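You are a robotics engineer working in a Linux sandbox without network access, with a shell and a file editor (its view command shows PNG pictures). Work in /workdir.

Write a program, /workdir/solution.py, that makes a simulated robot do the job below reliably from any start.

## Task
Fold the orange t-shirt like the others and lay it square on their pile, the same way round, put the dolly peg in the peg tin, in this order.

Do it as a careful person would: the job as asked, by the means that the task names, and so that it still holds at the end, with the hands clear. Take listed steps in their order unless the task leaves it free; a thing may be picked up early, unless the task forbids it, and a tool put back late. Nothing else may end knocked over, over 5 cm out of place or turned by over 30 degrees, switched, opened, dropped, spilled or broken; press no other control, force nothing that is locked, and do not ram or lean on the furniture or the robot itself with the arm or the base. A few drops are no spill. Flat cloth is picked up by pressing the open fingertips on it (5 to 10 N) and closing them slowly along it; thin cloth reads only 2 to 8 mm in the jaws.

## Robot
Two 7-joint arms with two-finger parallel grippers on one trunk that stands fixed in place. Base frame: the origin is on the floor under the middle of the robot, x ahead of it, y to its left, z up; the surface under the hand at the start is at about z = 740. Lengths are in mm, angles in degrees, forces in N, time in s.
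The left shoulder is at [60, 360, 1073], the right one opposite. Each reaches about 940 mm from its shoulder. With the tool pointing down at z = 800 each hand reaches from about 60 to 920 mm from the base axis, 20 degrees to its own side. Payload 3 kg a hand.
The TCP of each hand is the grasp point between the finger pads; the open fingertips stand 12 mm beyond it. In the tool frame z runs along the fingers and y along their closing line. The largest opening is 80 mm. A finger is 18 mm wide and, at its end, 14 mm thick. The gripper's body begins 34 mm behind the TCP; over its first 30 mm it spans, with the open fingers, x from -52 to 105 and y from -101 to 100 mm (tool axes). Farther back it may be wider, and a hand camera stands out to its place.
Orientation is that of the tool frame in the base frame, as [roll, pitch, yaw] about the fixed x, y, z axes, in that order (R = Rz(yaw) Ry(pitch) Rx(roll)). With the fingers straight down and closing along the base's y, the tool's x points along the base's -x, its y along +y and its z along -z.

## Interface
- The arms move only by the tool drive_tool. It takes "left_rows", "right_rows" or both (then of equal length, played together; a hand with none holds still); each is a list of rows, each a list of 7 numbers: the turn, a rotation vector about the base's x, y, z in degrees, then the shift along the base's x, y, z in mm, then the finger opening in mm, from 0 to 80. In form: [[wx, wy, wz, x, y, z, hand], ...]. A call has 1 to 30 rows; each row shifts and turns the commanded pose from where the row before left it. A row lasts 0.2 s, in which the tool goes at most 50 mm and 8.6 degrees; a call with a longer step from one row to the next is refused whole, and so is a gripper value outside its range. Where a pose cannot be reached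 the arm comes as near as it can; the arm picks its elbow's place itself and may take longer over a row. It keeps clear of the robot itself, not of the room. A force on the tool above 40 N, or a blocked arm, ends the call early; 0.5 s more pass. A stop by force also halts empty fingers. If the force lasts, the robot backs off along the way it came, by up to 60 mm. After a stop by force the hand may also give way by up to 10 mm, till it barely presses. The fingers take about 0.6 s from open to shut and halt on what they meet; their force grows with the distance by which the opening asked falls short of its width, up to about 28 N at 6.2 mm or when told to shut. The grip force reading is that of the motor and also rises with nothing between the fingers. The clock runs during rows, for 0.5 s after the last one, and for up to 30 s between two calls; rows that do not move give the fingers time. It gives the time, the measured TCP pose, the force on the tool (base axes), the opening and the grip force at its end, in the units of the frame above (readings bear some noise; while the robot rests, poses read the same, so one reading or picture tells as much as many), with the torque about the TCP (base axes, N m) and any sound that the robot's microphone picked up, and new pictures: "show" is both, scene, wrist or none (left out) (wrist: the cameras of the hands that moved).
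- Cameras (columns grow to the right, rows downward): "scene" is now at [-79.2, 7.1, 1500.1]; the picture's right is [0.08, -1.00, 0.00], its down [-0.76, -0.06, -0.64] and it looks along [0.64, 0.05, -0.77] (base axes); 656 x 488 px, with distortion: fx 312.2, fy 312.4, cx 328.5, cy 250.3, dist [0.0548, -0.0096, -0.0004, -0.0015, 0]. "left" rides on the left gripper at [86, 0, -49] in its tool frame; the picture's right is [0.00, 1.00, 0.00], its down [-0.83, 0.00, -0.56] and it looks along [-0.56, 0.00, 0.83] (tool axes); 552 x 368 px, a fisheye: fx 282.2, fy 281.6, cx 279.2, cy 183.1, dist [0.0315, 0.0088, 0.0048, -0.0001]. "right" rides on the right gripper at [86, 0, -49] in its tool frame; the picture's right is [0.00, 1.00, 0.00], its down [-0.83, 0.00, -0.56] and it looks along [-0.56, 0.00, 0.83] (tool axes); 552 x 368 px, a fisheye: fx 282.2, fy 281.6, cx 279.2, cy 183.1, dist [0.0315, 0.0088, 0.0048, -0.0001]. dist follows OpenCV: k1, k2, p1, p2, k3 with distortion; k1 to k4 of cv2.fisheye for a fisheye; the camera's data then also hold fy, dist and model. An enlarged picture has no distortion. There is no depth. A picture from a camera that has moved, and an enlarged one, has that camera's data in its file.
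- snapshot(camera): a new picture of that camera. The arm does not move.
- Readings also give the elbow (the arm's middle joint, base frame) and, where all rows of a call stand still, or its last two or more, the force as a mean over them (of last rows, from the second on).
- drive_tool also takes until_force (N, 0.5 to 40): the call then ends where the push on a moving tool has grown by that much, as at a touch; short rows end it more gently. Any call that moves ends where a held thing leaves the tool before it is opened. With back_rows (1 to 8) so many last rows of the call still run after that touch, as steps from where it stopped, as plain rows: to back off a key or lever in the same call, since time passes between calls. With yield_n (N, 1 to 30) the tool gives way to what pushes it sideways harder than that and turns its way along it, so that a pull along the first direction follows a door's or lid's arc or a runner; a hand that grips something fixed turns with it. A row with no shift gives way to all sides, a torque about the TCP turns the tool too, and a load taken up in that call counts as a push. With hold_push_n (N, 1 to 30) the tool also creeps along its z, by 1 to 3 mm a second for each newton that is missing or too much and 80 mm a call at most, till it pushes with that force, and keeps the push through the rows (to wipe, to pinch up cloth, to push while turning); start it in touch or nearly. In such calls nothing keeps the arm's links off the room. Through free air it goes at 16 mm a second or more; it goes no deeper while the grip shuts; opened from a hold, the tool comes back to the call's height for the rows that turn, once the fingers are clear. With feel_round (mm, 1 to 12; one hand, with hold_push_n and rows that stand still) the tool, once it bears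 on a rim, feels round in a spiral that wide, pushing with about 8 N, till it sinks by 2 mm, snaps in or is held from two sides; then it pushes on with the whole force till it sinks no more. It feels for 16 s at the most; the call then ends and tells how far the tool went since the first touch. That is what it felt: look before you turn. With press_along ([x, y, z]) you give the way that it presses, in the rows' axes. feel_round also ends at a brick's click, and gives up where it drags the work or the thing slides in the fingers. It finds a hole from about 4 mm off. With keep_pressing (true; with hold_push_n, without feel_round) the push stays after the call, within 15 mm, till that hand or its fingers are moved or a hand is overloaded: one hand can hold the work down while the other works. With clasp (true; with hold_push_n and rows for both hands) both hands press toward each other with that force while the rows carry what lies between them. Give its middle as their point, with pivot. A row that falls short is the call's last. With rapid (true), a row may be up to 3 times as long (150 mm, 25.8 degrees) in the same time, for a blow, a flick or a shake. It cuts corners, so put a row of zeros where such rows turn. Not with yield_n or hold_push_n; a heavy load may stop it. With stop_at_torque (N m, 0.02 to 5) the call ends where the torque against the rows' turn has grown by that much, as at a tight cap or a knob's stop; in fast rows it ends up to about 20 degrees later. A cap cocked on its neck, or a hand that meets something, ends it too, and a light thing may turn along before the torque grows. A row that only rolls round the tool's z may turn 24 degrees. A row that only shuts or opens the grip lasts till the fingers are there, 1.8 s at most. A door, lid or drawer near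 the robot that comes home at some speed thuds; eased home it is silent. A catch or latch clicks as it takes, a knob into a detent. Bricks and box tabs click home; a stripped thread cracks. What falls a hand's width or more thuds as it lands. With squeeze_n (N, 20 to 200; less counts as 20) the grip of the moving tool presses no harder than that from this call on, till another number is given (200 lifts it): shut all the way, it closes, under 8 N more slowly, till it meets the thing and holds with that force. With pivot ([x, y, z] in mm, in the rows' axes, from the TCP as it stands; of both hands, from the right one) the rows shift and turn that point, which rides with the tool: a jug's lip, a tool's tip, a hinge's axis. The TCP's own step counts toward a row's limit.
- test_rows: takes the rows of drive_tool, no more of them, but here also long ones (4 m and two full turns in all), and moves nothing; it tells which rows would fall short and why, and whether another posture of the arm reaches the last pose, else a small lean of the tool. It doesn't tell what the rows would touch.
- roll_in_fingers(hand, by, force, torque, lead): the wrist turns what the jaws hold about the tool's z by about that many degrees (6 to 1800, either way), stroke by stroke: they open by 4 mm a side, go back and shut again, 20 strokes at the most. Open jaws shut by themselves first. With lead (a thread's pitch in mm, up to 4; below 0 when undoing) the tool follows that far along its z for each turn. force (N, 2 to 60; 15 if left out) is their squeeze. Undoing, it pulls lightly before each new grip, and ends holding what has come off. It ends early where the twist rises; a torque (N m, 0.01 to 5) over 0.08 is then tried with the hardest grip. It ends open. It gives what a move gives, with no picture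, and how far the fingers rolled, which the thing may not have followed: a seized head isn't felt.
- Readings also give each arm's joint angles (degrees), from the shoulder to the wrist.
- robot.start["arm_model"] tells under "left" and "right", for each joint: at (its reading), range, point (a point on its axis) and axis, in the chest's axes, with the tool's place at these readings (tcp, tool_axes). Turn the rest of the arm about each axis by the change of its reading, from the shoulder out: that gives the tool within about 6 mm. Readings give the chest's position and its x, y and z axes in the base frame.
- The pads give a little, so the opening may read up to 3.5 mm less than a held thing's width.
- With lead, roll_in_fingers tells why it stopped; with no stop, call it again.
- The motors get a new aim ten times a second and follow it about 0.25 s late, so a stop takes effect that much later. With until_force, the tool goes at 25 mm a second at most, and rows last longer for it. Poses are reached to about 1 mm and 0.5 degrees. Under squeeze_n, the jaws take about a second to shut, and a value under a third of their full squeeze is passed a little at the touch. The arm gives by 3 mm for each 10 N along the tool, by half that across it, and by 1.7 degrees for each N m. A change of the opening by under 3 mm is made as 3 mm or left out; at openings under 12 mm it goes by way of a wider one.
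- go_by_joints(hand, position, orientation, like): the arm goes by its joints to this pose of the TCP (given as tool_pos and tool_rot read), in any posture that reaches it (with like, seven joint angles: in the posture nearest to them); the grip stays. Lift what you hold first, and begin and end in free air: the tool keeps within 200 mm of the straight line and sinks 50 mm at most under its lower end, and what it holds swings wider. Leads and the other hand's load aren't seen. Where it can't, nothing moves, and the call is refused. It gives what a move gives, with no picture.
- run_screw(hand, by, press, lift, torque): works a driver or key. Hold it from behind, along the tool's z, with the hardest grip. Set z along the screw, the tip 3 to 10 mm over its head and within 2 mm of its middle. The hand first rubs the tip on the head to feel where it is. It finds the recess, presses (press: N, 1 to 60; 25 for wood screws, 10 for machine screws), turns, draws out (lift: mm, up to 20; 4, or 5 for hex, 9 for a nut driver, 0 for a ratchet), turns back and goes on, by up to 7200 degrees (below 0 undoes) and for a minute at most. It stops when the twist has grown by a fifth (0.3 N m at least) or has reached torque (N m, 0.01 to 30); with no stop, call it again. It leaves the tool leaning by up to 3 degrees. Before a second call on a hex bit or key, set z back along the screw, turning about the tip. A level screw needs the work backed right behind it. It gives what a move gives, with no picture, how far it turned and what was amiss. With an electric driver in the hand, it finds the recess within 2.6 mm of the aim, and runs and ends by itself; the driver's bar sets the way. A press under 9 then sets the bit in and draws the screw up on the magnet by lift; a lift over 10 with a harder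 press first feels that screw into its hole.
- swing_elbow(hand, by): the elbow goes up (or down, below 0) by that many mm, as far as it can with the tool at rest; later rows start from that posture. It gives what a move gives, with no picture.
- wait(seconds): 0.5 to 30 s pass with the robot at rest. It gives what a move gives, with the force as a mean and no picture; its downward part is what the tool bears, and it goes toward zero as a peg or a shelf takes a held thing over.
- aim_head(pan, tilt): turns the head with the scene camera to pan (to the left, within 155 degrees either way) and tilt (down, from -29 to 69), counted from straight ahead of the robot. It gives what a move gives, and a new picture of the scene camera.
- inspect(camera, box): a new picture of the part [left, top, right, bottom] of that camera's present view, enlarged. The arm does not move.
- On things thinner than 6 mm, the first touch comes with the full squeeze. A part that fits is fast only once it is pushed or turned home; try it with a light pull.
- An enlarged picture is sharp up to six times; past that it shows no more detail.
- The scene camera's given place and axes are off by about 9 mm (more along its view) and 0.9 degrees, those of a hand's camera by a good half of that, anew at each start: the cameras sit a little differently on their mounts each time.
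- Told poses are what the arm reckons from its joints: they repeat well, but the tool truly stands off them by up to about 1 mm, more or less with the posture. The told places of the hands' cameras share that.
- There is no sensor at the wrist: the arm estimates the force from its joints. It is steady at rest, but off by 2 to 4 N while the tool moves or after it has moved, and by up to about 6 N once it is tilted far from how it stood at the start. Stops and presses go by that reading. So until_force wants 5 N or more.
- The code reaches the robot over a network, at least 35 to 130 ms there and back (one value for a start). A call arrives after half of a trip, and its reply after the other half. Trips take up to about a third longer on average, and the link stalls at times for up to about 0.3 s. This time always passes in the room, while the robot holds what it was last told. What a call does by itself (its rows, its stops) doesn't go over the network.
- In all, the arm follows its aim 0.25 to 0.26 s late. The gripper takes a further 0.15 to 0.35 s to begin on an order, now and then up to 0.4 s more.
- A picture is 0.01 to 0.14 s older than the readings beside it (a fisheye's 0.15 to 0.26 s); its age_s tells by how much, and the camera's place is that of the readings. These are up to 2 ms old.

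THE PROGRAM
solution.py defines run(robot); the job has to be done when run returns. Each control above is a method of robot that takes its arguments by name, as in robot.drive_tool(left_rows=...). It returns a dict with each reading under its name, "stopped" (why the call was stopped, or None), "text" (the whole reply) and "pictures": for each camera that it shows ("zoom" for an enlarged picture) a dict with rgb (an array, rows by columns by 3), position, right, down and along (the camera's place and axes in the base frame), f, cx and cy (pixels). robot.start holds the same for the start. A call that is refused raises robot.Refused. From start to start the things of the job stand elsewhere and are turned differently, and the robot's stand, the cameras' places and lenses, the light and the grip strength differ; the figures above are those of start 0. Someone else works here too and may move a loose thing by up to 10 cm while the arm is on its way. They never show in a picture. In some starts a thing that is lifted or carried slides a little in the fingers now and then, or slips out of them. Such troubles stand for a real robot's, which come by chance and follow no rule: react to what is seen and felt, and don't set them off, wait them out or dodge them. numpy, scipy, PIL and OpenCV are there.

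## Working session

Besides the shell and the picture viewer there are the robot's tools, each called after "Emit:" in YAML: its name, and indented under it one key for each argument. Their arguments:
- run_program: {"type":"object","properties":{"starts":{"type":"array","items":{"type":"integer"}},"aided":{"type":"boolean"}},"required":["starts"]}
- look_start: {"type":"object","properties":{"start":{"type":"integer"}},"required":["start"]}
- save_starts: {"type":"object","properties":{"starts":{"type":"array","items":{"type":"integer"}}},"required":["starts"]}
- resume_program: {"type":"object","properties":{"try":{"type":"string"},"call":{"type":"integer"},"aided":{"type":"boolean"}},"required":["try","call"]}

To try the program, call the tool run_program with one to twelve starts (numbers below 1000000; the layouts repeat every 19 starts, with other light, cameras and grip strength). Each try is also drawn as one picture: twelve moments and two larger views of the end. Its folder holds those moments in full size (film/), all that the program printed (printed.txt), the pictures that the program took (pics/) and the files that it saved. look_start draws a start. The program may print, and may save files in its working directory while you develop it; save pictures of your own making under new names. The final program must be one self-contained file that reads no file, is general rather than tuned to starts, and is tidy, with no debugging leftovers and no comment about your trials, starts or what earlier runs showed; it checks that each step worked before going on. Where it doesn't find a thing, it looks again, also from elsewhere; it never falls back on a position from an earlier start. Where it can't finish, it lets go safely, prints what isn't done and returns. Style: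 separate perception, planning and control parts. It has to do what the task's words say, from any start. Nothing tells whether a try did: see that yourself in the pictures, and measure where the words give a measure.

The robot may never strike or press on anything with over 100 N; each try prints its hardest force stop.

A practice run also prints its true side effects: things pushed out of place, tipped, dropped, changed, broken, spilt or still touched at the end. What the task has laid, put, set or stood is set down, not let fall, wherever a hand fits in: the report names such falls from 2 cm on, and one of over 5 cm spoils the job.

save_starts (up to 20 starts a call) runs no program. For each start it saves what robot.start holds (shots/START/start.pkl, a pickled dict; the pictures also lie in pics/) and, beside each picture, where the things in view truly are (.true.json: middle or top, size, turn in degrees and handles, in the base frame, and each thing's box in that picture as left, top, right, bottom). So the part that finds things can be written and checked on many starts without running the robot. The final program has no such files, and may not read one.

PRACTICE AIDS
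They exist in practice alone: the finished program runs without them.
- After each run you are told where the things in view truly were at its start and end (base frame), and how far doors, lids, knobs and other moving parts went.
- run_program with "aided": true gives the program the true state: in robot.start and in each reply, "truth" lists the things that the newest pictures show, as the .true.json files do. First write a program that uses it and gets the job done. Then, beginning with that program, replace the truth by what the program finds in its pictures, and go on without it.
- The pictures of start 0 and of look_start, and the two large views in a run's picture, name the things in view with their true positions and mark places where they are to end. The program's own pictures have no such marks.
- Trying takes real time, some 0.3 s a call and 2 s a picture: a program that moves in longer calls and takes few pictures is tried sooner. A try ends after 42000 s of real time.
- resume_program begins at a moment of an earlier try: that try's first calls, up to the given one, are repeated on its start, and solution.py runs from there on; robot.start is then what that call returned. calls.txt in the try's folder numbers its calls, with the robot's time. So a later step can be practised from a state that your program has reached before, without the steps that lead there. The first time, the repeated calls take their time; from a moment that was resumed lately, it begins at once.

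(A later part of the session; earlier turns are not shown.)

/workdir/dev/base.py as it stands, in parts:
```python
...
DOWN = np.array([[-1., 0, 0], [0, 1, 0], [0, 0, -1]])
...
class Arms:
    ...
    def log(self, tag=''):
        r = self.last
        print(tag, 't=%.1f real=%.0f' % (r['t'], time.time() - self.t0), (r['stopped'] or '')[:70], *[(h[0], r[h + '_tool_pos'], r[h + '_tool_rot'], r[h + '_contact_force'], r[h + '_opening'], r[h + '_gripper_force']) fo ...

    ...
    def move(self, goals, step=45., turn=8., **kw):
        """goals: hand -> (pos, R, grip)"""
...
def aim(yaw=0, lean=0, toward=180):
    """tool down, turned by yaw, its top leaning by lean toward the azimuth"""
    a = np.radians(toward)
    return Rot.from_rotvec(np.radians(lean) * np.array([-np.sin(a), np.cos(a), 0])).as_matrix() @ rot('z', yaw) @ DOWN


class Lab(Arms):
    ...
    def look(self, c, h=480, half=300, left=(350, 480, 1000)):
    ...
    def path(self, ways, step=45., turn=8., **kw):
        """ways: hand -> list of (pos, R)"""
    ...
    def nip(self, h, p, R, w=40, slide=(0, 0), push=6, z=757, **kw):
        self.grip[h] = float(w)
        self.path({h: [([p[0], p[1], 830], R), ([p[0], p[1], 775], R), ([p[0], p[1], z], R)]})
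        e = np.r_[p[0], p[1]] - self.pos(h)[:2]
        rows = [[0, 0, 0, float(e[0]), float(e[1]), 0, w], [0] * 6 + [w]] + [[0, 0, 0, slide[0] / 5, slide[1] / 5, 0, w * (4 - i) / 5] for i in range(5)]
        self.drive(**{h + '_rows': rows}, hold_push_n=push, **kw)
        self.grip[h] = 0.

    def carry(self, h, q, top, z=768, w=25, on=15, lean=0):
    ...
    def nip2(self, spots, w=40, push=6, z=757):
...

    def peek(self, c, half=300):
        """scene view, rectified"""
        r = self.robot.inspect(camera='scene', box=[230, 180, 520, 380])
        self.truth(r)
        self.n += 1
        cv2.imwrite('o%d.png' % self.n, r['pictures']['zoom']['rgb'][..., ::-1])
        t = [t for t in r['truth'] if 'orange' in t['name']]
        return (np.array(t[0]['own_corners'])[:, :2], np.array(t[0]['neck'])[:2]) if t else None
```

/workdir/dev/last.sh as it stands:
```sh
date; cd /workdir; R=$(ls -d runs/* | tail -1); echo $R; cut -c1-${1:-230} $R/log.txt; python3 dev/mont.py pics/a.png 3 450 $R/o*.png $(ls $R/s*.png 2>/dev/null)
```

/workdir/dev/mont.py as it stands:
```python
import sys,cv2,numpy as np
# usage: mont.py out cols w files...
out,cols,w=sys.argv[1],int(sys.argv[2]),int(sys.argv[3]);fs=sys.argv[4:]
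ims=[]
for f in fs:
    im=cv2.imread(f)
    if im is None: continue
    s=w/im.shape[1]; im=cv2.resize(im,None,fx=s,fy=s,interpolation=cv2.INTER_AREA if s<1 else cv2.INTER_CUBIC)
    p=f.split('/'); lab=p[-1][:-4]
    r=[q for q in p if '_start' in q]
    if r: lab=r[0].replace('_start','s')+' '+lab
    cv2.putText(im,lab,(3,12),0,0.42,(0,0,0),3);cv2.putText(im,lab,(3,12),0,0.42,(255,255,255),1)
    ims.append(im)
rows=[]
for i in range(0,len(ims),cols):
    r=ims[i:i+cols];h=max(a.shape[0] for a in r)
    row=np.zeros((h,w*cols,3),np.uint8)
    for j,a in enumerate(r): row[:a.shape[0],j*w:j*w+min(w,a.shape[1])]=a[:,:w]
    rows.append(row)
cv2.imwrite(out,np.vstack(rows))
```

```bash
bash /workdir/dev/last.sh 200 | sed "s/('l'.*('r'/r/"
```

```text
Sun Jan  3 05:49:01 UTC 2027
runs/009_start0
 t=86.4 real=8  r, [460.0, -221.5, 758.1], [179.9, -0.3, -179.9], [0.1, -0.5, 0.2], 39.5, 0.1)
 t=88.4 real=34  r, [460.2, -203.9, 756.2], [180.0, 0.3, 179.9], [-0.6, -1.7, 8.3], 5.9, 16.8)
 t=90.4 real=64  r, [454.5, -67.5, 765.8], [-160.2, 0.6, -180.0], [0.0, -0.7, 1.6], 5.7, 17.1)
 t=92.2 real=83  r, [453.3, -37.7, 835.7], [-160.2, 0.8, -180.0], [0.8, -0.6, 0.4], 24.7, 0.1)
 t=94.5 real=89  r, [605.9, -40.2, 1144.0], [179.8, -25.6, -179.8], [-0.4, 0.5, -0.3], 79.8, 0.1)
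TRUTH ('centre', [535, -19, 747]) ('own_corners', [[752, 122, 742], [727, -185, 748], [435, -69, 757], [449, 120, 741]]) ('neck', [340, -34, 742]) ('top_z', 778) ('lies_open', 0.77) {'corners': [[350.
 t=97.6 real=94  r, [705.2, -188.9, 756.1], [-179.7, -0.5, -180.0], [0.5, -1.2, 0.3], 39.9, 0.3)
 t=99.7 real=112  r, [705.8, -172.9, 754.7], [-179.8, -0.3, 179.9], [-0.4, -2.9, 5.8], 2.5, 27.7)
 t=101.8 real=134  r, [743.5, -83.4, 764.5], [-161.3, -8.4, 178.5], [1.1, -0.4, 0.3], 2.5, 28.2)
 t=103.2 real=143  r, [747.4, -74.8, 768.1], [-161.3, -8.3, 178.5], [0.8, -0.7, -0.3], 25.5, 0.1)
 t=106.6 real=154  r, [459.8, 152.8, 758.1], [-179.9, 0.1, -179.9], [-0.7, -0.9, 6.2], 36.5, 0.0)
 t=108.6 real=173  r, [460.1, 135.1, 758.3], [179.9, 0.0, -179.9], [0.2, 2.4, 5.6], 3.0, 27.2)
 t=110.6 real=189  r, [454.4, -4.6, 765.1], [159.9, 0.7, 179.9], [-0.8, 0.6, 0.9], 3.0, 28.4)
 t=112.5 real=200  r, [453.1, -35.0, 835.3], [159.9, 0.7, 179.8], [-0.9, 0.3, -0.2], 25.1, 0.2)
 t=114.9 real=204  r, [606.1, -40.2, 1143.7], [-179.9, -26.2, -180.0], [-0.1, 0.7, -0.7], 80.0, 0.0)
TRUTH ('centre', [539, -32, 747]) ('own_corners', [[726, 119, 743], [760, -78, 758], [442, -67, 755], [435, 32, 754]]) ('neck', [342, -35, 742]) ('top_z', 774) ('lies_open', 0.58) {'corners': [[359.0,
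 t=118.0 real=210  r, [704.3, 123.5, 756.6], [180.0, 15.2, -179.7], [0.0, -0.7, 1.0], 39.9, 0.1)
 t=120.0 real=223  r, [705.1, 105.8, 755.9], [180.0, 14.9, -179.7], [-0.5, 1.3, 4.1], 0.0, 21.0)
 t=122.0 real=231  r, [741.9, 21.2, 766.0], [161.9, 6.5, 176.9], [0.3, 0.2, 0.6], 0.0, 21.4)
 t=124.0 real=240  r, [753.0, -6.3, 834.1], [161.9, 6.4, 176.8], [-1.0, 1.0, -0.6], 25.1, 0.2)
 t=126.2 real=241  r, [605.9, -40.0, 1144.1], [180.0, -25.7, 179.7], [-0.7, 1.1, 0.3], 80.0, 0.1)
TRUTH ('centre', [539, -31, 747]) ('own_corners', [[732, 122, 742], [760, -78, 758], [442, -67, 755], [436, 32, 754]]) ('neck', [342, -35, 742]) ('top_z', 774) ('lies_open', 0.59) {'corners': [[359.0,
```

View /workdir/pics/a.png

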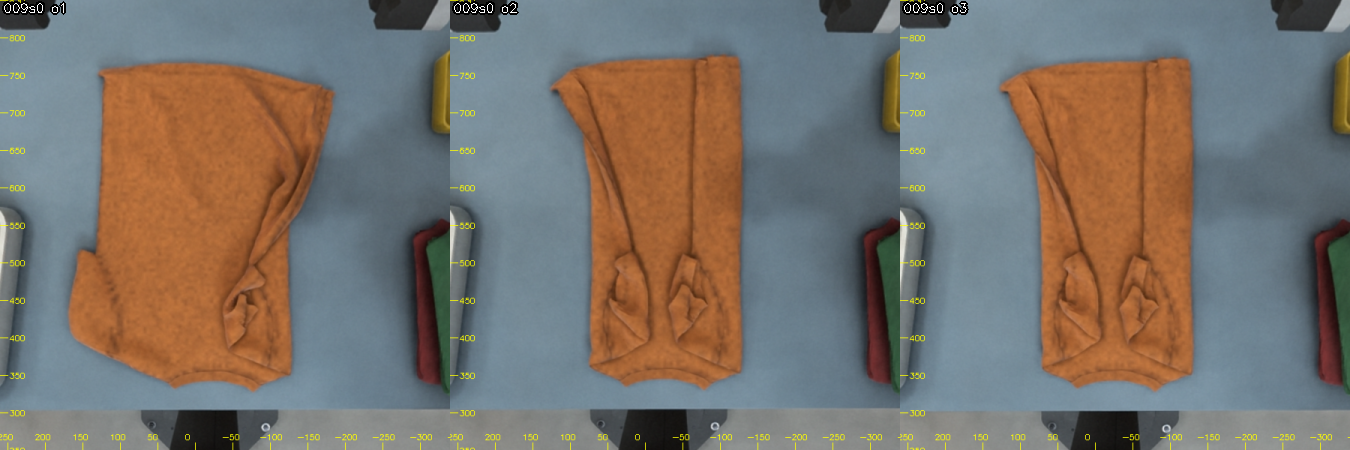

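```bash
cd /workdir; cat > dev/e7.py <<'EOF'

def run(robot):
    A = Lab(robot)
    A.nip('right', (713, 108), aim(30), slide=(9, -15))
    A.carry('right', (745, 20), 25, lean=20)
    A.look([550, -40], left=None)
    RL, RR = aim(-90, 15, 90), aim(90, 15, -90)
    A.move({'left': ((350, 100, 870), RL, 40), 'right': ((350, -170, 870), RR, 40)})
    A.nip2({'left': ((350, 45), RL, (18, 0)), 'right': ((346, -110), RR, (18, 0))})
    L = [(385, 790), (450, 820), (680, 825), (740, 800), (760, 775)]
    A.path({'left': [([x, 47, z], None) for x, z in L], 'right': [([x, -108, z], None) for x, z in L]})
    A.peek(0)
    A.grip = {'left': 25., 'right': 25.}
    L = [(761, 775), (762, 775), (763, 775), (780, 778), (790, 800), (790, 850)]
    A.path({'left': [([x, 47, z], None) for x, z in L], 'right': [([x, -108, z], None) for x, z in L]})
    A.look([550, -40])
EOF
cat dev/base.py dev/e7.py > solution.py
```

```text
(no output)
```

Emit:
resume_program:
  try: "009_start0"
  call: 64
  aided: true

```text
start 0: the program ran to its end; ended at 153 s after 14 calls; force stops 0; side effects: none; picture: runs/010_start0/film.png
truly, at the start (base frame, mm): orange t-shirt middle [475.0, 360.0, 770.0], its own corners (two of the hem, then the upper outer ends) [[449.0, 379.0, 746.0], [436.0, 357.0, 746.0], [477.0, 269.0, 745.0], [394.0, 445.0, 745.0]], the middle of its top edge [497.0, 403.0, 745.0], 25% lying open; dolly peg middle [739.0, 318.0, 748.0], turned -33.0 degrees; peg tin top [719.0, -389.0, 744.0], turned -93.0 degrees; shallow laundry basket middle [461.0, 349.0, 765.0], turned -97.0 degrees; yellow two-by-two brick middle [366.0, 569.0, 752.0], turned 94.0 degrees; blue two-by-two brick middle [483.0, 601.0, 752.0], turned 87.0 degrees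; blue two-by-four brick middle [364.0, 646.0, 752.0], turned -91.0 degrees; clear blue two-by-two brick middle [486.0, 664.0, 752.0], turned -94.0 degrees; yellow two-by-two brick middle [426.0, 721.0, 752.0], turned -92.0 degrees; yellow two-by-two brick middle [364.0, 720.0, 752.0], turned 86.0 degrees; black two-by-two brick middle [482.0, 723.0, 752.0], turned 94.0 degrees; red two-by-four brick middle [546.0, 704.0, 752.0], turned 91.0 degrees
truly, at the end (base frame, mm): orange t-shirt middle [665.0, -59.0, 754.0], its own corners (two of the hem, then the upper outer ends) [[724.0, 127.0, 742.0], [801.0, -64.0, 762.0], [663.0, -89.0, 756.0], [632.0, -8.0, 745.0]], the middle of its top edge [706.0, -97.0, 777.0], 35% lying open; dolly peg middle [739.0, 318.0, 748.0], turned -33.0 degrees; peg tin top [719.0, -389.0, 744.0], turned -93.0 degrees; yellow two-by-two brick middle [366.0, 569.0, 752.0], turned 94.0 degrees; blue two-by-four brick middle [364.0, 646.0, 752.0], turned -91.0 degrees; shallow laundry basket middle [461.0, 349.0, 765.0], turned -97.0 degrees; blue two-by-two brick middle [483.0, 601.0, 752.0], turned 87.0 degrees; clear blue two-by-two brick middle [486.0, 664.0, 752.0], turned -94.0 degrees; yellow two-by-two brick middle [364.0, 720.0, 752.0], turned 86.0 degrees; yellow two-by-two brick middle [426.0, 721.0, 752.0], turned -92.0 degrees; black two-by-two brick middle [482.0, 723.0, 752.0], turned 94.0 degrees; red two-by-four brick middle [546.0, 704.0, 752.0], turned 91.0 degrees
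```

```bash
bash /workdir/dev/last.sh 200 
```

```text
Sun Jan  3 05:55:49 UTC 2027
runs/010_start0
 t=129.4 real=6  ('l', [349.9, 479.3, 1001.2], [179.9, 0.0, -179.7], [-0.2, 1.3, 0.0], 44.8, 0.0) ('r', [711.7, 106.3, 775.7], [180.0, -0.1, -149.7], [-0.7, -0.7, 0.2], 40.1, 0.1)
 t=130.2 real=8  ('l', [349.9, 479.3, 1001.1], [179.9, 0.0, -179.7], [-0.1, 1.4, 0.1], 44.8, 0.0) ('r', [711.8, 106.7, 774.1], [180.0, 0.0, -149.8], [-0.6, -0.2, 1.1], 40.1, 0.1)
 t=132.4 real=13  ('l', [350.0, 479.1, 1001.2], [179.9, 0.0, -179.7], [0.1, 1.1, -0.3], 44.8, 0.1) ('r', [746.5, 20.9, 768.6], [160.1, 3.4, -150.7], [-0.5, 0.1, -0.1], 0.0, 21.9)
 t=134.2 real=19  ('l', [350.3, 479.1, 1001.1], [179.9, -0.1, -179.7], [-0.1, 0.5, 0.7], 44.8, 0.0) ('r', [757.1, -7.4, 837.7], [160.2, 3.4, -150.7], [-0.2, 0.0, -0.9], 25.1, 0.0)
 t=136.4 real=20  ('l', [350.0, 479.2, 1001.1], [179.9, 0.0, -179.7], [1.4, 0.2, 0.2], 44.8, 0.0) ('r', [606.1, -40.7, 1143.4], [179.7, -25.9, -179.6], [-0.1, 0.9, -0.8], 80.0, 0.0)
TRUTH ('centre', [539, -31, 747]) ('own_corners', [[732, 122, 742], [760, -78, 758], [442, -67, 755], [436, 32, 754]]) ('neck', [342, -35, 742]) ('top_z', 774) ('lies_open', 0.59) {'corners': [[359.0,
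 t=139.9 real=23  ('l', [349.5, 99.3, 869.0], [-179.9, 15.1, 89.9], [0.0, 0.0, 0.4], 39.9, 0.0) ('r', [349.5, -169.2, 870.9], [-179.7, 14.5, -90.2], [0.0, 1.3, -0.1], 40.1, 0.1)
 t=141.5 real=30  ('l', [349.6, 45.3, 758.9], [179.9, 15.1, 89.9], [-0.2, 0.0, 3.8], 40.1, 0.1) ('r', [345.3, -109.6, 757.9], [-180.0, 15.0, -90.3], [0.7, 1.1, 4.7], 40.3, 0.2)
 t=143.5 real=54  ('l', [367.4, 45.0, 757.8], [-179.9, 15.1, 90.1], [-0.5, -0.2, 6.8], 0.0, 21.5) ('r', [363.5, -109.1, 757.8], [-179.9, 15.4, -89.8], [-3.7, 0.7, 7.6], 2.5, 27.9)
 t=147.0 real=98  ('l', [760.1, 47.5, 774.2], [-179.9, 14.9, 90.0], [0.0, -0.2, 1.6], 0.0, 20.9) ('r', [759.5, -108.2, 773.5], [179.9, 15.4, -89.9], [-0.6, -0.2, 0.4], 2.5, 27.9)
TRUTH ('centre', [668, -59, 755]) ('own_corners', [[724, 127, 742], [801, -65, 762], [666, -89, 756], [632, -8, 745]]) ('neck', [710, -98, 773]) ('top_z', 804) ('lies_open', 0.34) {'corners': [[557.0,
TRUTH ('centre', [445, -396, 771]) ('yaw', -85) {}
 t=149.3 real=124  ('l', [790.4, 47.1, 849.3], [-179.9, 14.9, 90.0], [0.3, -1.0, 2.2], 25.1, 0.1) ('r', [790.4, -108.1, 850.2], [179.7, 15.3, -90.0], [-0.6, 1.6, 0.8], 24.5, 0.0)
 t=153.2 real=126  ('l', [348.9, 480.2, 999.6], [180.0, 0.3, 179.7], [0.0, 0.9, 0.0], 25.1, 0.1) ('r', [606.1, -40.5, 1142.8], [-179.8, -26.0, -180.0], [-0.7, 0.6, -0.3], 80.0, 0.1)
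TRUTH ('centre', [665, -59, 754]) ('own_corners', [[724, 127, 742], [801, -64, 762], [663, -89, 756], [632, -8, 745]]) ('neck', [706, -97, 777]) ('top_z', 802) ('lies_open', 0.35) {'corners': [[553.0,
```

View /workdir/pics/a.png

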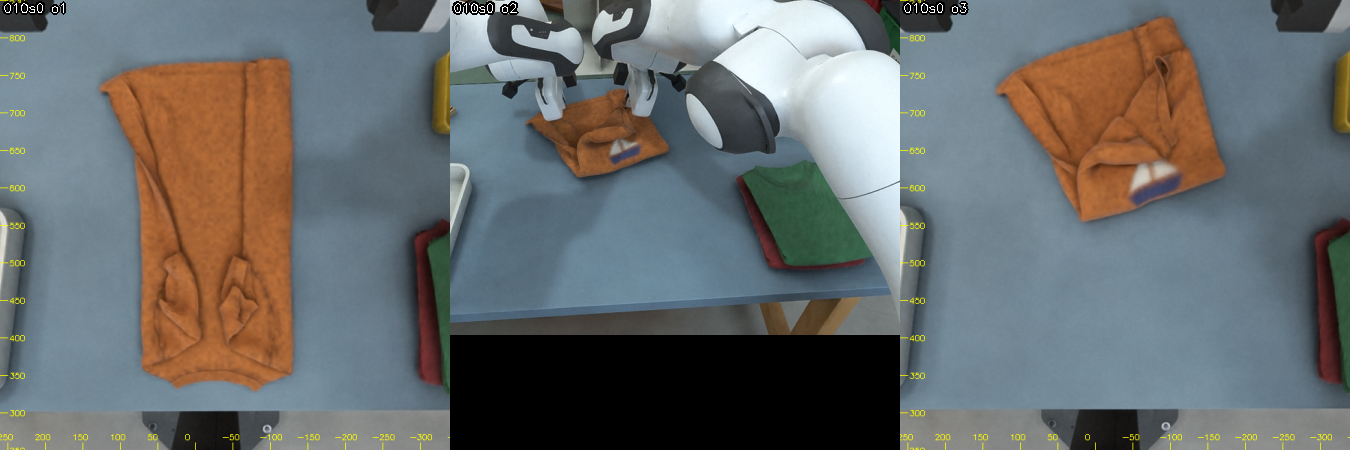

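```bash
cd /workdir; cat >> dev/base.py <<'EOF'

    def take(self, spots, w=40, push=7, z=758):
        """spots: hand -> (edge point, inward dir, R, depth)"""
        todo = dict(spots)
        for k in range(3):
            s = {h: (np.array(p) + np.array(d) * (dep + 8 * k - w / 2), R, np.array(d) * (w / 2 - 4)) for h, (p, d, R, dep) in todo.items()}
            self.nip2(s, w=w, push=push, z=z)
            todo = {h: v for h, v in todo.items() if self.last[h + '_opening'] < 1.8}
            if not todo:
                return
            self.move({h: (None, None, w) for h in todo})
EOF
cat > dev/e7.py <<'EOF'

def run(robot):
    A = Lab(robot)
    A.take({'right': ((713, 110), (.5, -.85), aim(30, 15, 210), 22)})
    A.carry('right', (745, 22), 25, lean=20)
    A.look([550, -40], left=None)
    T = aim(0, 5, 180) @ DOWN.T
    RL, RR = T @ aim(-90, 10, 90), T @ aim(90, 10, -90)
    A.move({'left': ((350, 100, 870), RL, 40), 'right': ((350, -170, 870), RR, 40)})
    A.take({'left': ((352, 47), (1, 0), RL, 28), 'right': ((346, -110), (1, 0), RR, 28)})
    L = [(400, 810), (470, 880), (570, 920), (670, 880), (740, 815), (757, 778)]
    A.path({'left': [([x, 48, z], None) for x, z in L], 'right': [([x, -108, z], None) for x, z in L]})
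    A.peek(0)
    A.grip = {'left': 25., 'right': 25.}
    L = [(758, 778), (759, 778), (760, 778), (778, 780), (790, 800), (790, 850)]
    A.path({'left': [([x, 48, z], None) for x, z in L], 'right': [([x, -108, z], None) for x, z in L]})
    A.look([550, -40])
EOF
cat dev/base.py dev/e7.py > solution.py; cat > dev/last.sh <<'EOF'
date; cd /workdir; R=$(ls -d runs/* | tail -1); echo $R $(tail -1 $R/calls.txt); python3 - $R <<'PY'
import sys,re
for l in open(sys.argv[1]+'/log.txt'):
    if l.startswith('TRUTH'): print(re.sub(r"[(),']",'',l.split('{')[0])); continue
    m=re.findall(r"\('(.)', (\[.*?\]), \[.*?\], (\[.*?\]), ([-\d.]+), ([-\d.]+)\)",l)
    print(l.split('(')[0].strip(),*[f"{h}{[round(v) for v in eval(p)]} fz{eval(f)[2]:.0f} w{o} g{float(g):.0f}" for h,p,f,o,g in m])
PY
python3 dev/mont.py pics/a.png 3 450 $(ls -v $R/o*.png)
EOF
```

```text
(no output)
```

Emit:
resume_program:
  try: "009_start0"
  call: 64
  aided: true

```text
start 0: the program ran to its end; ended at 161 s after 17 calls; force stops 0; side effects: none; picture: runs/011_start0/film.png
truly, at the start (base frame, mm): orange t-shirt middle [475.0, 360.0, 770.0], its own corners (two of the hem, then the upper outer ends) [[449.0, 379.0, 746.0], [436.0, 357.0, 746.0], [477.0, 269.0, 745.0], [394.0, 445.0, 745.0]], the middle of its top edge [497.0, 403.0, 745.0], 25% lying open; dolly peg middle [739.0, 318.0, 748.0], turned -33.0 degrees; peg tin top [719.0, -389.0, 744.0], turned -93.0 degrees; shallow laundry basket middle [461.0, 349.0, 765.0], turned -97.0 degrees; yellow two-by-two brick middle [366.0, 569.0, 752.0], turned 94.0 degrees; blue two-by-two brick middle [483.0, 601.0, 752.0], turned 87.0 degrees; blue two-by-four brick middle [364.0, 646.0, 752.0], turned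 -91.0 degrees; clear blue two-by-two brick middle [486.0, 664.0, 752.0], turned -94.0 degrees; yellow two-by-two brick middle [426.0, 721.0, 752.0], turned -92.0 degrees; yellow two-by-two brick middle [364.0, 720.0, 752.0], turned 86.0 degrees; black two-by-two brick middle [482.0, 723.0, 752.0], turned 94.0 degrees; red two-by-four brick middle [546.0, 704.0, 752.0], turned 91.0 degrees
truly, at the end (base frame, mm): orange t-shirt middle [678.0, -32.0, 752.0], its own corners (two of the hem, then the upper outer ends) [[778.0, 37.0, 751.0], [755.0, -83.0, 747.0], [709.0, -43.0, 754.0], [672.0, 54.0, 749.0]], the middle of its top edge [792.0, -27.0, 742.0], 30% lying open; dolly peg middle [739.0, 318.0, 748.0], turned -33.0 degrees; peg tin top [719.0, -389.0, 744.0], turned -93.0 degrees; yellow two-by-two brick middle [366.0, 569.0, 752.0], turned 94.0 degrees; blue two-by-four brick middle [364.0, 646.0, 752.0], turned -91.0 degrees; shallow laundry basket middle [461.0, 349.0, 765.0], turned -97.0 degrees; blue two-by-two brick middle [483.0, 601.0, 752.0], turned 87.0 degrees; clear blue two-by-two brick middle [486.0, 664.0, 752.0], turned -94.0 degrees; yellow two-by-two brick middle [364.0, 720.0, 752.0], turned 86.0 degrees; yellow two-by-two brick middle [426.0, 721.0, 752.0], turned -92.0 degrees; black two-by-two brick middle [482.0, 723.0, 752.0], turned 94.0 degrees; red two-by-four brick middle [546.0, 704.0, 752.0], turned 91.0 degrees
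```

```bash
bash /workdir/dev/last.sh
```

```text
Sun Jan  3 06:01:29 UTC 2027
runs/011_start0 81 161.4 s inspect
t=129.3 real=7 l[350, 479, 1001] fz0 w44.8 g0 r[714, 109, 758] fz0 w40.1 g0
t=131.3 real=30 l[350, 479, 1001] fz0 w44.8 g0 r[724, 98, 756] fz7 w2.5 g28
t=133.3 real=53 l[350, 479, 1001] fz-0 w44.8 g0 r[745, 20, 764] fz0 w2.5 g28
t=135.3 real=72 l[350, 479, 1001] fz-0 w44.8 g0 r[753, -8, 834] fz0 w24.5 g0
t=137.7 real=73 l[350, 479, 1001] fz1 w44.8 g0 r[606, -41, 1142] fz-1 w80.0 g0
TRUTH centre [543 -35 748] own_corners [[774 18 751] [761 -86 758] [443 -66 755] [441 34 754]] neck [345 -32 742] top_z 773 lies_open 0.58 
t=141.4 real=76 l[350, 99, 869] fz2 w39.9 g0 r[349, -170, 870] fz-0 w40.1 g0
t=143.3 real=83 l[360, 47, 759] fz1 w40.1 g0 r[354, -110, 758] fz1 w40.1 g0
t=146.1 real=120 l[376, 46, 757] fz7 w1.7 g22 r[370, -109, 758] fz5 w3.6 g22
t=148.2 real=150 l[376, 46, 758] fz2 w39.7 g0 r[370, -109, 757] fz5 w3.6 g22
t=149.8 real=172 l[369, 48, 756] fz8 w39.9 g1 r[370, -109, 757] fz10 w3.4 g22
t=151.8 real=200 l[384, 46, 758] fz9 w2.5 g18 r[370, -109, 758] fz4 w3.4 g22
t=155.5 real=247 l[758, 49, 777] fz2 w2.5 g18 r[758, -107, 778] fz1 w3.4 g22
TRUTH centre [677 -32 753] own_corners [[777 37 751] [754 -83 746] [709 -43 753] [672 54 748]] neck [742 -30 772] top_z 780 lies_open 0.27 
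TRUTH centre [445 -396 771] yaw -85 
t=157.7 real=279 l[790, 48, 848] fz1 w25.5 g0 r[790, -109, 848] fz0 w24.5 g0
t=161.3 real=283 l[350, 480, 999] fz0 w25.5 g0 r[605, -40, 1143] fz-1 w80.0 g0
TRUTH centre [678 -32 752] own_corners [[778 37 751] [755 -83 747] [709 -43 754] [672 54 749]] neck [792 -27 742] top_z 774 lies_open 0.3 
```

View /workdir/pics/a.png

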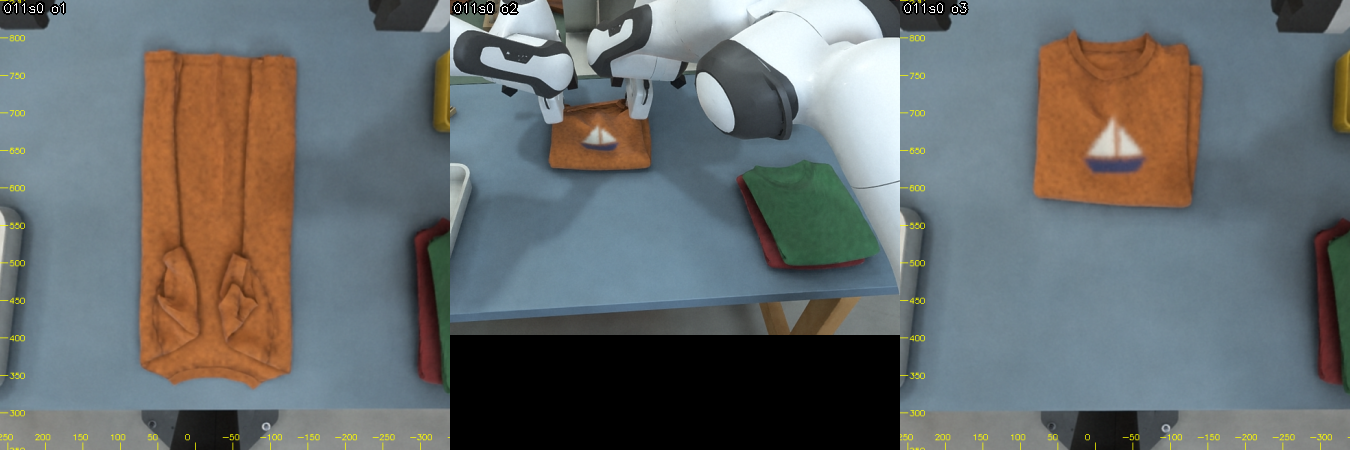

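```bash
cd /workdir; sed -i 's/def peek(self, c, half=300):/def peek(self, c=(230, 180, 520, 380)):/; s/box=\[230, 180, 520, 380\]/box=list(c)/' dev/base.py; cat > dev/e8.py <<'EOF'

def run(robot):
    A = Lab(robot)
    A.take({'right': ((685, -126), (0, 1), aim(0, 10, -90), 34)}, w=50, z=762)
    A.peek((270, 170, 470, 320))
    A.path({'right': [((685, -100, 820), aim(0, 40, -90))]})
    A.peek((270, 170, 470, 320))
    A.path({'right': [((455, -160, 830), aim(0, 45, -90))]}, step=30)
    A.peek((290, 220, 490, 370))
    A.path({'right': [((450, -250, 860), aim(0, 45, -90)), ((452, -380, 860), aim(3, 45, -90))]}, step=30)
    A.peek((350, 220, 550, 370))
    A.path({'right': [((455, -450, 840), aim(5, 45, -85)), ((455, -468, 810), aim(5, 30, -85))]}, step=30)
    A.peek((400, 220, 600, 370))
    A.grip['right'] = 35.
    A.path({'right': [((455, -469, 812), None), ((455, -470, 814), None), ((455, -471, 816), None), ((455, -500, 820), None), ((455, -520, 880), None)]})
    A.look([450, -390], half=200, left=None)
EOF
cat dev/base.py dev/e8.py > solution.py
```

```text
(no output)
```

Emit:
resume_program:
  try: "011_start0"
  call: 81
  aided: true

```text
start 0: the program ran to its end; ended at 179 s after 14 calls; force stops 0; side effects: none; picture: runs/012_start0/film.png
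truly, at the start (base frame, mm): orange t-shirt middle [475.0, 360.0, 770.0], its own corners (two of the hem, then the upper outer ends) [[449.0, 379.0, 746.0], [436.0, 357.0, 746.0], [477.0, 269.0, 745.0], [394.0, 445.0, 745.0]], the middle of its top edge [497.0, 403.0, 745.0], 25% lying open; dolly peg middle [739.0, 318.0, 748.0], turned -33.0 degrees; peg tin top [719.0, -389.0, 744.0], turned -93.0 degrees; shallow laundry basket middle [461.0, 349.0, 765.0], turned -97.0 degrees; yellow two-by-two brick middle [366.0, 569.0, 752.0], turned 94.0 degrees; blue two-by-two brick middle [483.0, 601.0, 752.0], turned 87.0 degrees; blue two-by-four brick middle [364.0, 646.0, 752.0], turned -91.0 degrees; clear blue two-by-two brick middle [486.0, 664.0, 752.0], turned -94.0 degrees; yellow two-by-two brick middle [426.0, 721.0, 752.0], turned -92.0 degrees; yellow two-by-two brick middle [364.0, 720.0, 752.0], turned 86.0 degrees; black two-by-two brick middle [482.0, 723.0, 752.0], turned 94.0 degrees; red two-by-four brick middle [546.0, 704.0, 752.0], turned 91.0 degrees
truly, at the end (base frame, mm): orange t-shirt middle [444.0, -382.0, 796.0], its own corners (two of the hem, then the upper outer ends) [[540.0, -306.0, 789.0], [520.0, -438.0, 793.0], [467.0, -395.0, 797.0], [433.0, -291.0, 785.0]], the middle of its top edge [552.0, -383.0, 783.0], 28% lying open; dolly peg middle [739.0, 318.0, 748.0], turned -33.0 degrees; peg tin top [719.0, -389.0, 744.0], turned -93.0 degrees; yellow two-by-two brick middle [366.0, 569.0, 752.0], turned 94.0 degrees; blue two-by-four brick middle [364.0, 646.0, 752.0], turned -91.0 degrees; shallow laundry basket middle [461.0, 349.0, 765.0], turned -97.0 degrees; blue two-by-two brick middle [483.0, 601.0, 752.0],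 turned 87.0 degrees; clear blue two-by-two brick middle [486.0, 664.0, 752.0], turned -94.0 degrees; yellow two-by-two brick middle [364.0, 720.0, 752.0], turned 86.0 degrees; yellow two-by-two brick middle [426.0, 721.0, 752.0], turned -92.0 degrees; black two-by-two brick middle [482.0, 723.0, 752.0], turned 94.0 degrees; folded green t-shirt middle [445.0, -396.0, 771.0], turned -85.0 degrees; red two-by-four brick middle [546.0, 704.0, 752.0], turned 91.0 degrees; folded red t-shirt middle [453.0, -386.0, 750.0], turned -90.0 degrees; peg tin middle [719.0, -389.0, 755.0], turned -93.0 degrees
```

```bash
bash /workdir/dev/last.sh
```

```text
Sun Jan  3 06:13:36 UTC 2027
runs/012_start0 95 179.2 s inspect
t=164.2 real=8 l[350, 480, 1000] fz1 w25.5 g0 r[685, -116, 762] fz0 w50.0 g0
t=166.9 real=55 l[350, 480, 1000] fz1 w25.5 g0 r[686, -95, 759] fz6 w8.7 g17
TRUTH centre [679 -27 752] own_corners [[778 38 751] [756 -79 747] [710 -39 754] [672 54 749]] neck [793 -25 742] top_z 776 lies_open 0.28 
TRUTH centre [445 -396 771] yaw -85 
t=168.4 real=92 l[351, 480, 1000] fz0 w25.5 g0 r[683, -98, 817] fz-1 w8.2 g15
TRUTH centre [677 -34 768] own_corners [[777 32 750] [747 -90 775] [705 -46 763] [670 50 749]] neck [780 -41 743] top_z 829 lies_open 0.27 
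TRUTH centre [445 -396 771] yaw -85 
t=170.7 real=141 l[350, 480, 1000] fz0 w25.5 g0 r[456, -162, 829] fz-1 w8.2 g15
TRUTH centre [467 -108 774] own_corners [[584 -92 751] [519 -160 790] [482 -124 772] [490 -35 749]] neck [544 -152 746] top_z 842 lies_open 0.23 
TRUTH centre [445 -396 771] yaw -85 
t=173.3 real=189 l[350, 480, 1000] fz-0 w25.5 g0 r[452, -380, 860] fz-2 w8.2 g16
TRUTH centre [447 -314 796] own_corners [[546 -261 752] [517 -363 823] [469 -318 809] [438 -243 748]] neck [547 -327 782] top_z 873 lies_open 0.23 
TRUTH centre [445 -396 771] yaw -85 
t=175.0 real=226 l[351, 480, 1000] fz1 w25.5 g0 r[455, -468, 810] fz0 w8.2 g15
TRUTH centre [445 -383 796] own_corners [[540 -306 789] [520 -437 793] [466 -396 797] [433 -291 786]] neck [552 -383 783] top_z 830 lies_open 0.27 
TRUTH centre [445 -396 771] yaw -85 
t=177.0 real=259 l[351, 480, 1000] fz0 w25.5 g0 r[454, -520, 880] fz-1 w35.1 g0
t=179.1 real=262 l[350, 480, 1000] fz1 w25.5 g0 r[506, -389, 1144] fz0 w79.6 g0
TRUTH centre [444 -382 796] own_corners [[540 -306 789] [520 -438 793] [467 -395 797] [433 -291 785]] neck [552 -383 783] top_z 830 lies_open 0.28 
TRUTH centre [445 -396 771] yaw -85 
```

View /workdir/pics/a.png

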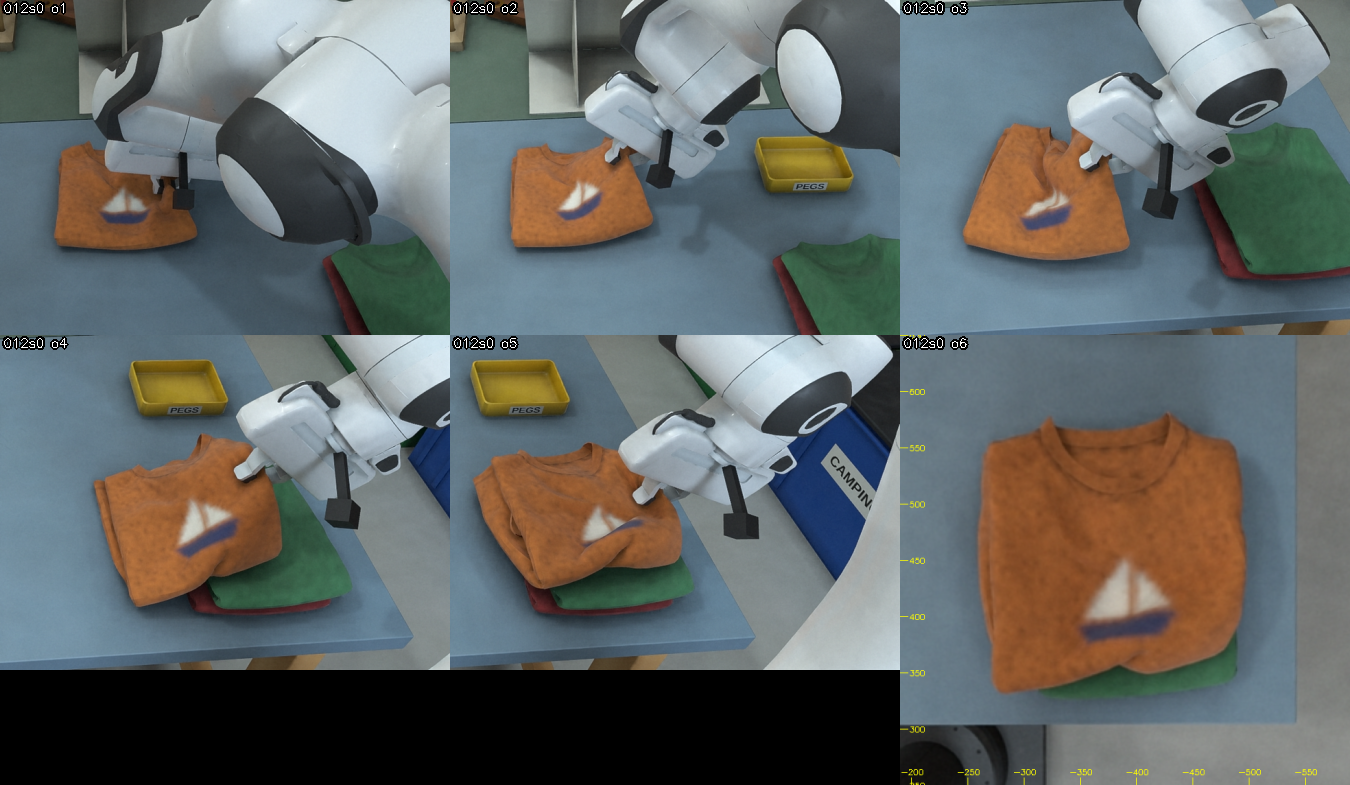

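```bash
cd /workdir; cat > dev/e9.py <<'EOF'

def run(robot):
    A = Lab(robot)
    A.take({'right': ((675, -126), (0, 1), aim(0, 10, -90), 34)}, w=50, z=762)
    A.path({'right': [((675, -85, 810), aim(0, 35, -90)), ((675, -45, 870), aim(0, 35, -90)), ((675, 0, 920), aim(0, 15, -90)), ((660, 10, 990), aim(0))]})
    A.peek((230, 120, 430, 270))
    A.path({'right': [((428, -290, 990), aim(5))]}, step=40)
    A.peek((400, 180, 600, 330))
    L = [(-300, 968, 5), (-345, 950, 20), (-400, 910, 35), (-440, 855, 40), (-458, 810, 28)]
    A.path({'right': [((428 - (y + 290) * .087, y, z), aim(5, l, -85)) for y, z, l in L]}, step=30)
    A.peek((400, 220, 600, 370))
    A.grip['right'] = 35.
    A.path({'right': [((443, -459, 812), None), ((443, -460, 814), None), ((443, -461, 816), None), ((446, -495, 820), None), ((448, -520, 880), None)]})
    A.look([450, -390], half=200, left=None)
EOF
cat > dev/e10.py <<'EOF'

def run(robot):
    A = Lab(robot)
    A.take({'right': ((577, -20), (1, 0), aim(90, 6, 180), 34)}, w=50, z=759)
    A.path({'right': [((615, -20, 810), aim(90, 35, 180))]})
    A.peek((230, 150, 430, 300))
    A.path({'right': [((660, -20, 880), aim(90, 35, 180)), ((710, -20, 940), aim(90, 15, 180)), ((700, -40, 1020), aim(90))]})
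    A.peek((230, 100, 430, 250))
    A.path({'right': [((570, -385, 1020), aim(95))]}, step=40)
    L = [(555, 988, 5), (500, 965, 20), (440, 920, 35), (385, 855, 40), (362, 808, 28)]
    A.path({'right': [((x, -396 + (x - 445) * .087, z), aim(95, l, 185)) for x, z, l in L]}, step=30)
    A.peek((400, 220, 600, 370))
    A.grip['right'] = 35.
    A.path({'right': [((361, -403, 810), None), ((360, -403, 812), None), ((359, -403, 814), None), ((325, -406, 820), None), ((310, -408, 880), None)]})
    A.look([450, -390], half=200, left=None)
EOF
cat dev/base.py dev/e9.py > solution.py
```

```text
(no output)
```

Emit:
resume_program:
  try: "011_start0"
  call: 81
  aided: true

```text
start 0: the program ran to its end; ended at 179 s after 11 calls; force stops 0; side effects: none; picture: runs/013_start0/film.png
truly, at the start (base frame, mm): orange t-shirt middle [475.0, 360.0, 770.0], its own corners (two of the hem, then the upper outer ends) [[449.0, 379.0, 746.0], [436.0, 357.0, 746.0], [477.0, 269.0, 745.0], [394.0, 445.0, 745.0]], the middle of its top edge [497.0, 403.0, 745.0], 25% lying open; dolly peg middle [739.0, 318.0, 748.0], turned -33.0 degrees; peg tin top [719.0, -389.0, 744.0], turned -93.0 degrees; shallow laundry basket middle [461.0, 349.0, 765.0], turned -97.0 degrees; yellow two-by-two brick middle [366.0, 569.0, 752.0], turned 94.0 degrees; blue two-by-two brick middle [483.0, 601.0, 752.0], turned 87.0 degrees; blue two-by-four brick middle [364.0, 646.0, 752.0], turned -91.0 degrees; clear blue two-by-two brick middle [486.0, 664.0, 752.0], turned -94.0 degrees; yellow two-by-two brick middle [426.0, 721.0, 752.0], turned -92.0 degrees; yellow two-by-two brick middle [364.0, 720.0, 752.0], turned 86.0 degrees; black two-by-two brick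 middle [482.0, 723.0, 752.0], turned 94.0 degrees; red two-by-four brick middle [546.0, 704.0, 752.0], turned 91.0 degrees
truly, at the end (base frame, mm): orange t-shirt middle [432.0, -362.0, 787.0], its own corners (two of the hem, then the upper outer ends) [[509.0, -256.0, 742.0], [505.0, -427.0, 790.0], [453.0, -368.0, 799.0], [456.0, -173.0, 741.0]], the middle of its top edge [510.0, -361.0, 783.0], 35% lying open; dolly peg middle [739.0, 318.0, 748.0], turned -33.0 degrees; peg tin top [719.0, -389.0, 744.0], turned -93.0 degrees; yellow two-by-two brick middle [366.0, 569.0, 752.0], turned 94.0 degrees; blue two-by-four brick middle [364.0, 646.0, 752.0], turned -91.0 degrees; shallow laundry basket middle [461.0, 349.0, 765.0], turned -97.0 degrees; blue two-by-two brick middle [483.0, 601.0, 752.0], turned 87.0 degrees; clear blue two-by-two brick middle [486.0, 664.0, 752.0], turned -94.0 degrees; yellow two-by-two brick middle [364.0, 720.0, 752.0], turned 86.0 degrees; yellow two-by-two brick middle [426.0, 721.0, 752.0], turned -92.0 degrees; black two-by-two brick middle [482.0, 723.0, 752.0], turned 94.0 degrees; folded green t-shirt middle [445.0, -396.0, 771.0], turned -85.0 degrees; red two-by-four brick middle [546.0, 704.0, 752.0], turned 91.0 degrees; folded red t-shirt middle [453.0, -386.0, 750.0], turned -90.0 degrees; peg tin middle [719.0, -389.0, 755.0], turned -93.0 degrees
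```

```bash
cd /workdir; bash /workdir/dev/last.sh | grep -v yaw; cat dev/base.py dev/e10.py > solution.py
```

```text
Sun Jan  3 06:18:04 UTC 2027
runs/013_start0 92 178.9 s inspect
t=164.2 real=9 l[351, 480, 1000] fz1 w25.5 g0 r[676, -117, 762] fz-0 w50.0 g0
t=166.3 real=48 l[350, 480, 1000] fz1 w25.5 g0 r[677, -95, 758] fz7 w8.7 g19
t=169.2 real=100 l[351, 480, 1000] fz0 w25.5 g0 r[659, 9, 986] fz-2 w8.0 g16
TRUTH centre [654 9 880] own_corners [[735 -2 742] [712 -17 936] [676 21 895] [633 -16 742]] neck [735 -9 875] top_z 1003 lies_open 0.12 
t=171.9 real=135 l[351, 480, 1000] fz-0 w25.5 g0 r[427, -288, 990] fz0 w8.0 g16
TRUTH centre [427 -278 880] own_corners [[511 -262 751] [485 -307 939] [443 -274 897] [480 -180 741]] neck [507 -293 877] top_z 1005 lies_open 0.17 
t=174.8 real=178 l[351, 480, 1000] fz1 w25.5 g0 r[444, -458, 810] fz1 w7.8 g16
TRUTH centre [432 -363 786] own_corners [[509 -256 742] [505 -428 790] [452 -369 798] [456 -173 741]] neck [510 -362 783] top_z 826 lies_open 0.34 
t=176.8 real=202 l[351, 480, 1000] fz2 w25.5 g0 r[448, -520, 880] fz-1 w34.8 g0
t=178.8 real=204 l[350, 480, 1000] fz1 w25.5 g0 r[506, -390, 1144] fz0 w80.0 g0
TRUTH centre [432 -362 787] own_corners [[509 -256 742] [505 -427 790] [453 -368 799] [456 -173 741]] neck [510 -361 783] top_z 828 lies_open 0.35 
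```

Emit:
resume_program:
  try: "011_start0"
  call: 81
  aided: true

```text
start 0: the program ran to its end; ended at 186 s after 12 calls; force stops 0; side effects: none; picture: runs/014_start0/film.png
truly, at the start (base frame, mm): orange t-shirt middle [475.0, 360.0, 770.0], its own corners (two of the hem, then the upper outer ends) [[449.0, 379.0, 746.0], [436.0, 357.0, 746.0], [477.0, 269.0, 745.0], [394.0, 445.0, 745.0]], the middle of its top edge [497.0, 403.0, 745.0], 25% lying open; dolly peg middle [739.0, 318.0, 748.0], turned -33.0 degrees; peg tin top [719.0, -389.0, 744.0], turned -93.0 degrees; shallow laundry basket middle [461.0, 349.0, 765.0], turned -97.0 degrees; yellow two-by-two brick middle [366.0, 569.0, 752.0], turned 94.0 degrees; blue two-by-two brick middle [483.0, 601.0, 752.0], turned 87.0 degrees; blue two-by-four brick middle [364.0, 646.0, 752.0], turned -91.0 degrees; clear blue two-by-two brick middle [486.0, 664.0, 752.0], turned -94.0 degrees; yellow two-by-two brick middle [426.0, 721.0, 752.0], turned -92.0 degrees; yellow two-by-two brick middle [364.0, 720.0, 752.0], turned 86.0 degrees; black two-by-two brick middle [482.0, 723.0, 752.0], turned 94.0 degrees; red two-by-four brick middle [546.0, 704.0, 752.0], turned 91.0 degrees
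truly, at the end (base frame, mm): orange t-shirt middle [469.0, -398.0, 802.0], its own corners (two of the hem, then the upper outer ends) [[537.0, -358.0, 788.0], [514.0, -416.0, 783.0], [535.0, -429.0, 786.0], [501.0, -331.0, 783.0]], the middle of its top edge [557.0, -405.0, 790.0], 24% lying open; dolly peg middle [739.0, 318.0, 748.0], turned -33.0 degrees; peg tin top [719.0, -389.0, 744.0], turned -93.0 degrees; yellow two-by-two brick middle [366.0, 569.0, 752.0], turned 94.0 degrees; blue two-by-four brick middle [364.0, 646.0, 752.0], turned -91.0 degrees; shallow laundry basket middle [461.0, 349.0, 765.0], turned -97.0 degrees; blue two-by-two brick middle [483.0, 601.0, 752.0], turned 87.0 degrees; clear blue two-by-two brick middle [486.0, 664.0, 752.0], turned -94.0 degrees; yellow two-by-two brick middle [364.0, 720.0, 752.0], turned 86.0 degrees; yellow two-by-two brick middle [426.0, 721.0, 752.0], turned -92.0 degrees; black two-by-two brick middle [482.0, 723.0, 752.0], turned 94.0 degrees; folded green t-shirt middle [445.0, -396.0, 771.0], turned -85.0 degrees; red two-by-four brick middle [546.0, 704.0, 752.0], turned 91.0 degrees; folded red t-shirt middle [453.0, -386.0, 750.0], turned -90.0 degrees; peg tin middle [719.0, -389.0, 755.0], turned -93.0 degrees
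```

```bash
cd /workdir; bash /workdir/dev/last.sh | grep -v yaw; python3 dev/mont.py pics/a.png 4 360 runs/013*/o*.png runs/014*/o*.png
```

```text
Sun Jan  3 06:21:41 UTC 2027
runs/014_start0 93 186.4 s inspect
t=165.0 real=6 l[350, 480, 1000] fz0 w25.5 g0 r[586, -19, 759] fz1 w50.0 g0
t=167.0 real=26 l[350, 480, 1000] fz-0 w25.5 g0 r[607, -19, 756] fz5 w4.0 g27
t=168.6 real=43 l[350, 480, 1000] fz-0 w25.5 g0 r[615, -20, 808] fz0 w3.8 g28
TRUTH centre [679 -31 760] own_corners [[778 38 751] [753 -83 747] [708 -42 753] [669 54 751]] neck [790 -27 742] top_z 816 lies_open 0.27 
t=171.5 real=72 l[351, 480, 1000] fz-0 w25.5 g0 r[700, -40, 1019] fz-0 w3.6 g28
TRUTH centre [694 -44 894] own_corners [[680 -9 783] [657 -60 780] [696 -76 829] [643 13 800]] neck [729 -60 812] top_z 1029 lies_open 0.14 
t=174.3 real=96 l[351, 480, 1000] fz0 w25.5 g0 r[570, -384, 1020] fz-1 w3.6 g28
t=180.7 real=157 l[351, 480, 1000] fz1 w25.5 g0 r[362, -404, 808] fz1 w3.6 g28
TRUTH centre [467 -398 803] own_corners [[536 -358 788] [514 -416 783] [534 -428 787] [501 -331 783]] neck [556 -404 793] top_z 838 lies_open 0.23 
t=182.3 real=172 l[351, 480, 1000] fz1 w25.5 g0 r[331, -405, 819] fz0 w34.8 g0
t=186.3 real=182 l[351, 480, 1000] fz1 w25.5 g0 r[506, -390, 1143] fz-0 w80.0 g0
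TRUTH centre [469 -398 802] own_corners [[537 -358 788] [514 -416 783] [535 -429 786] [501 -331 783]] neck [557 -405 790] top_z 838 lies_open 0.24 
```

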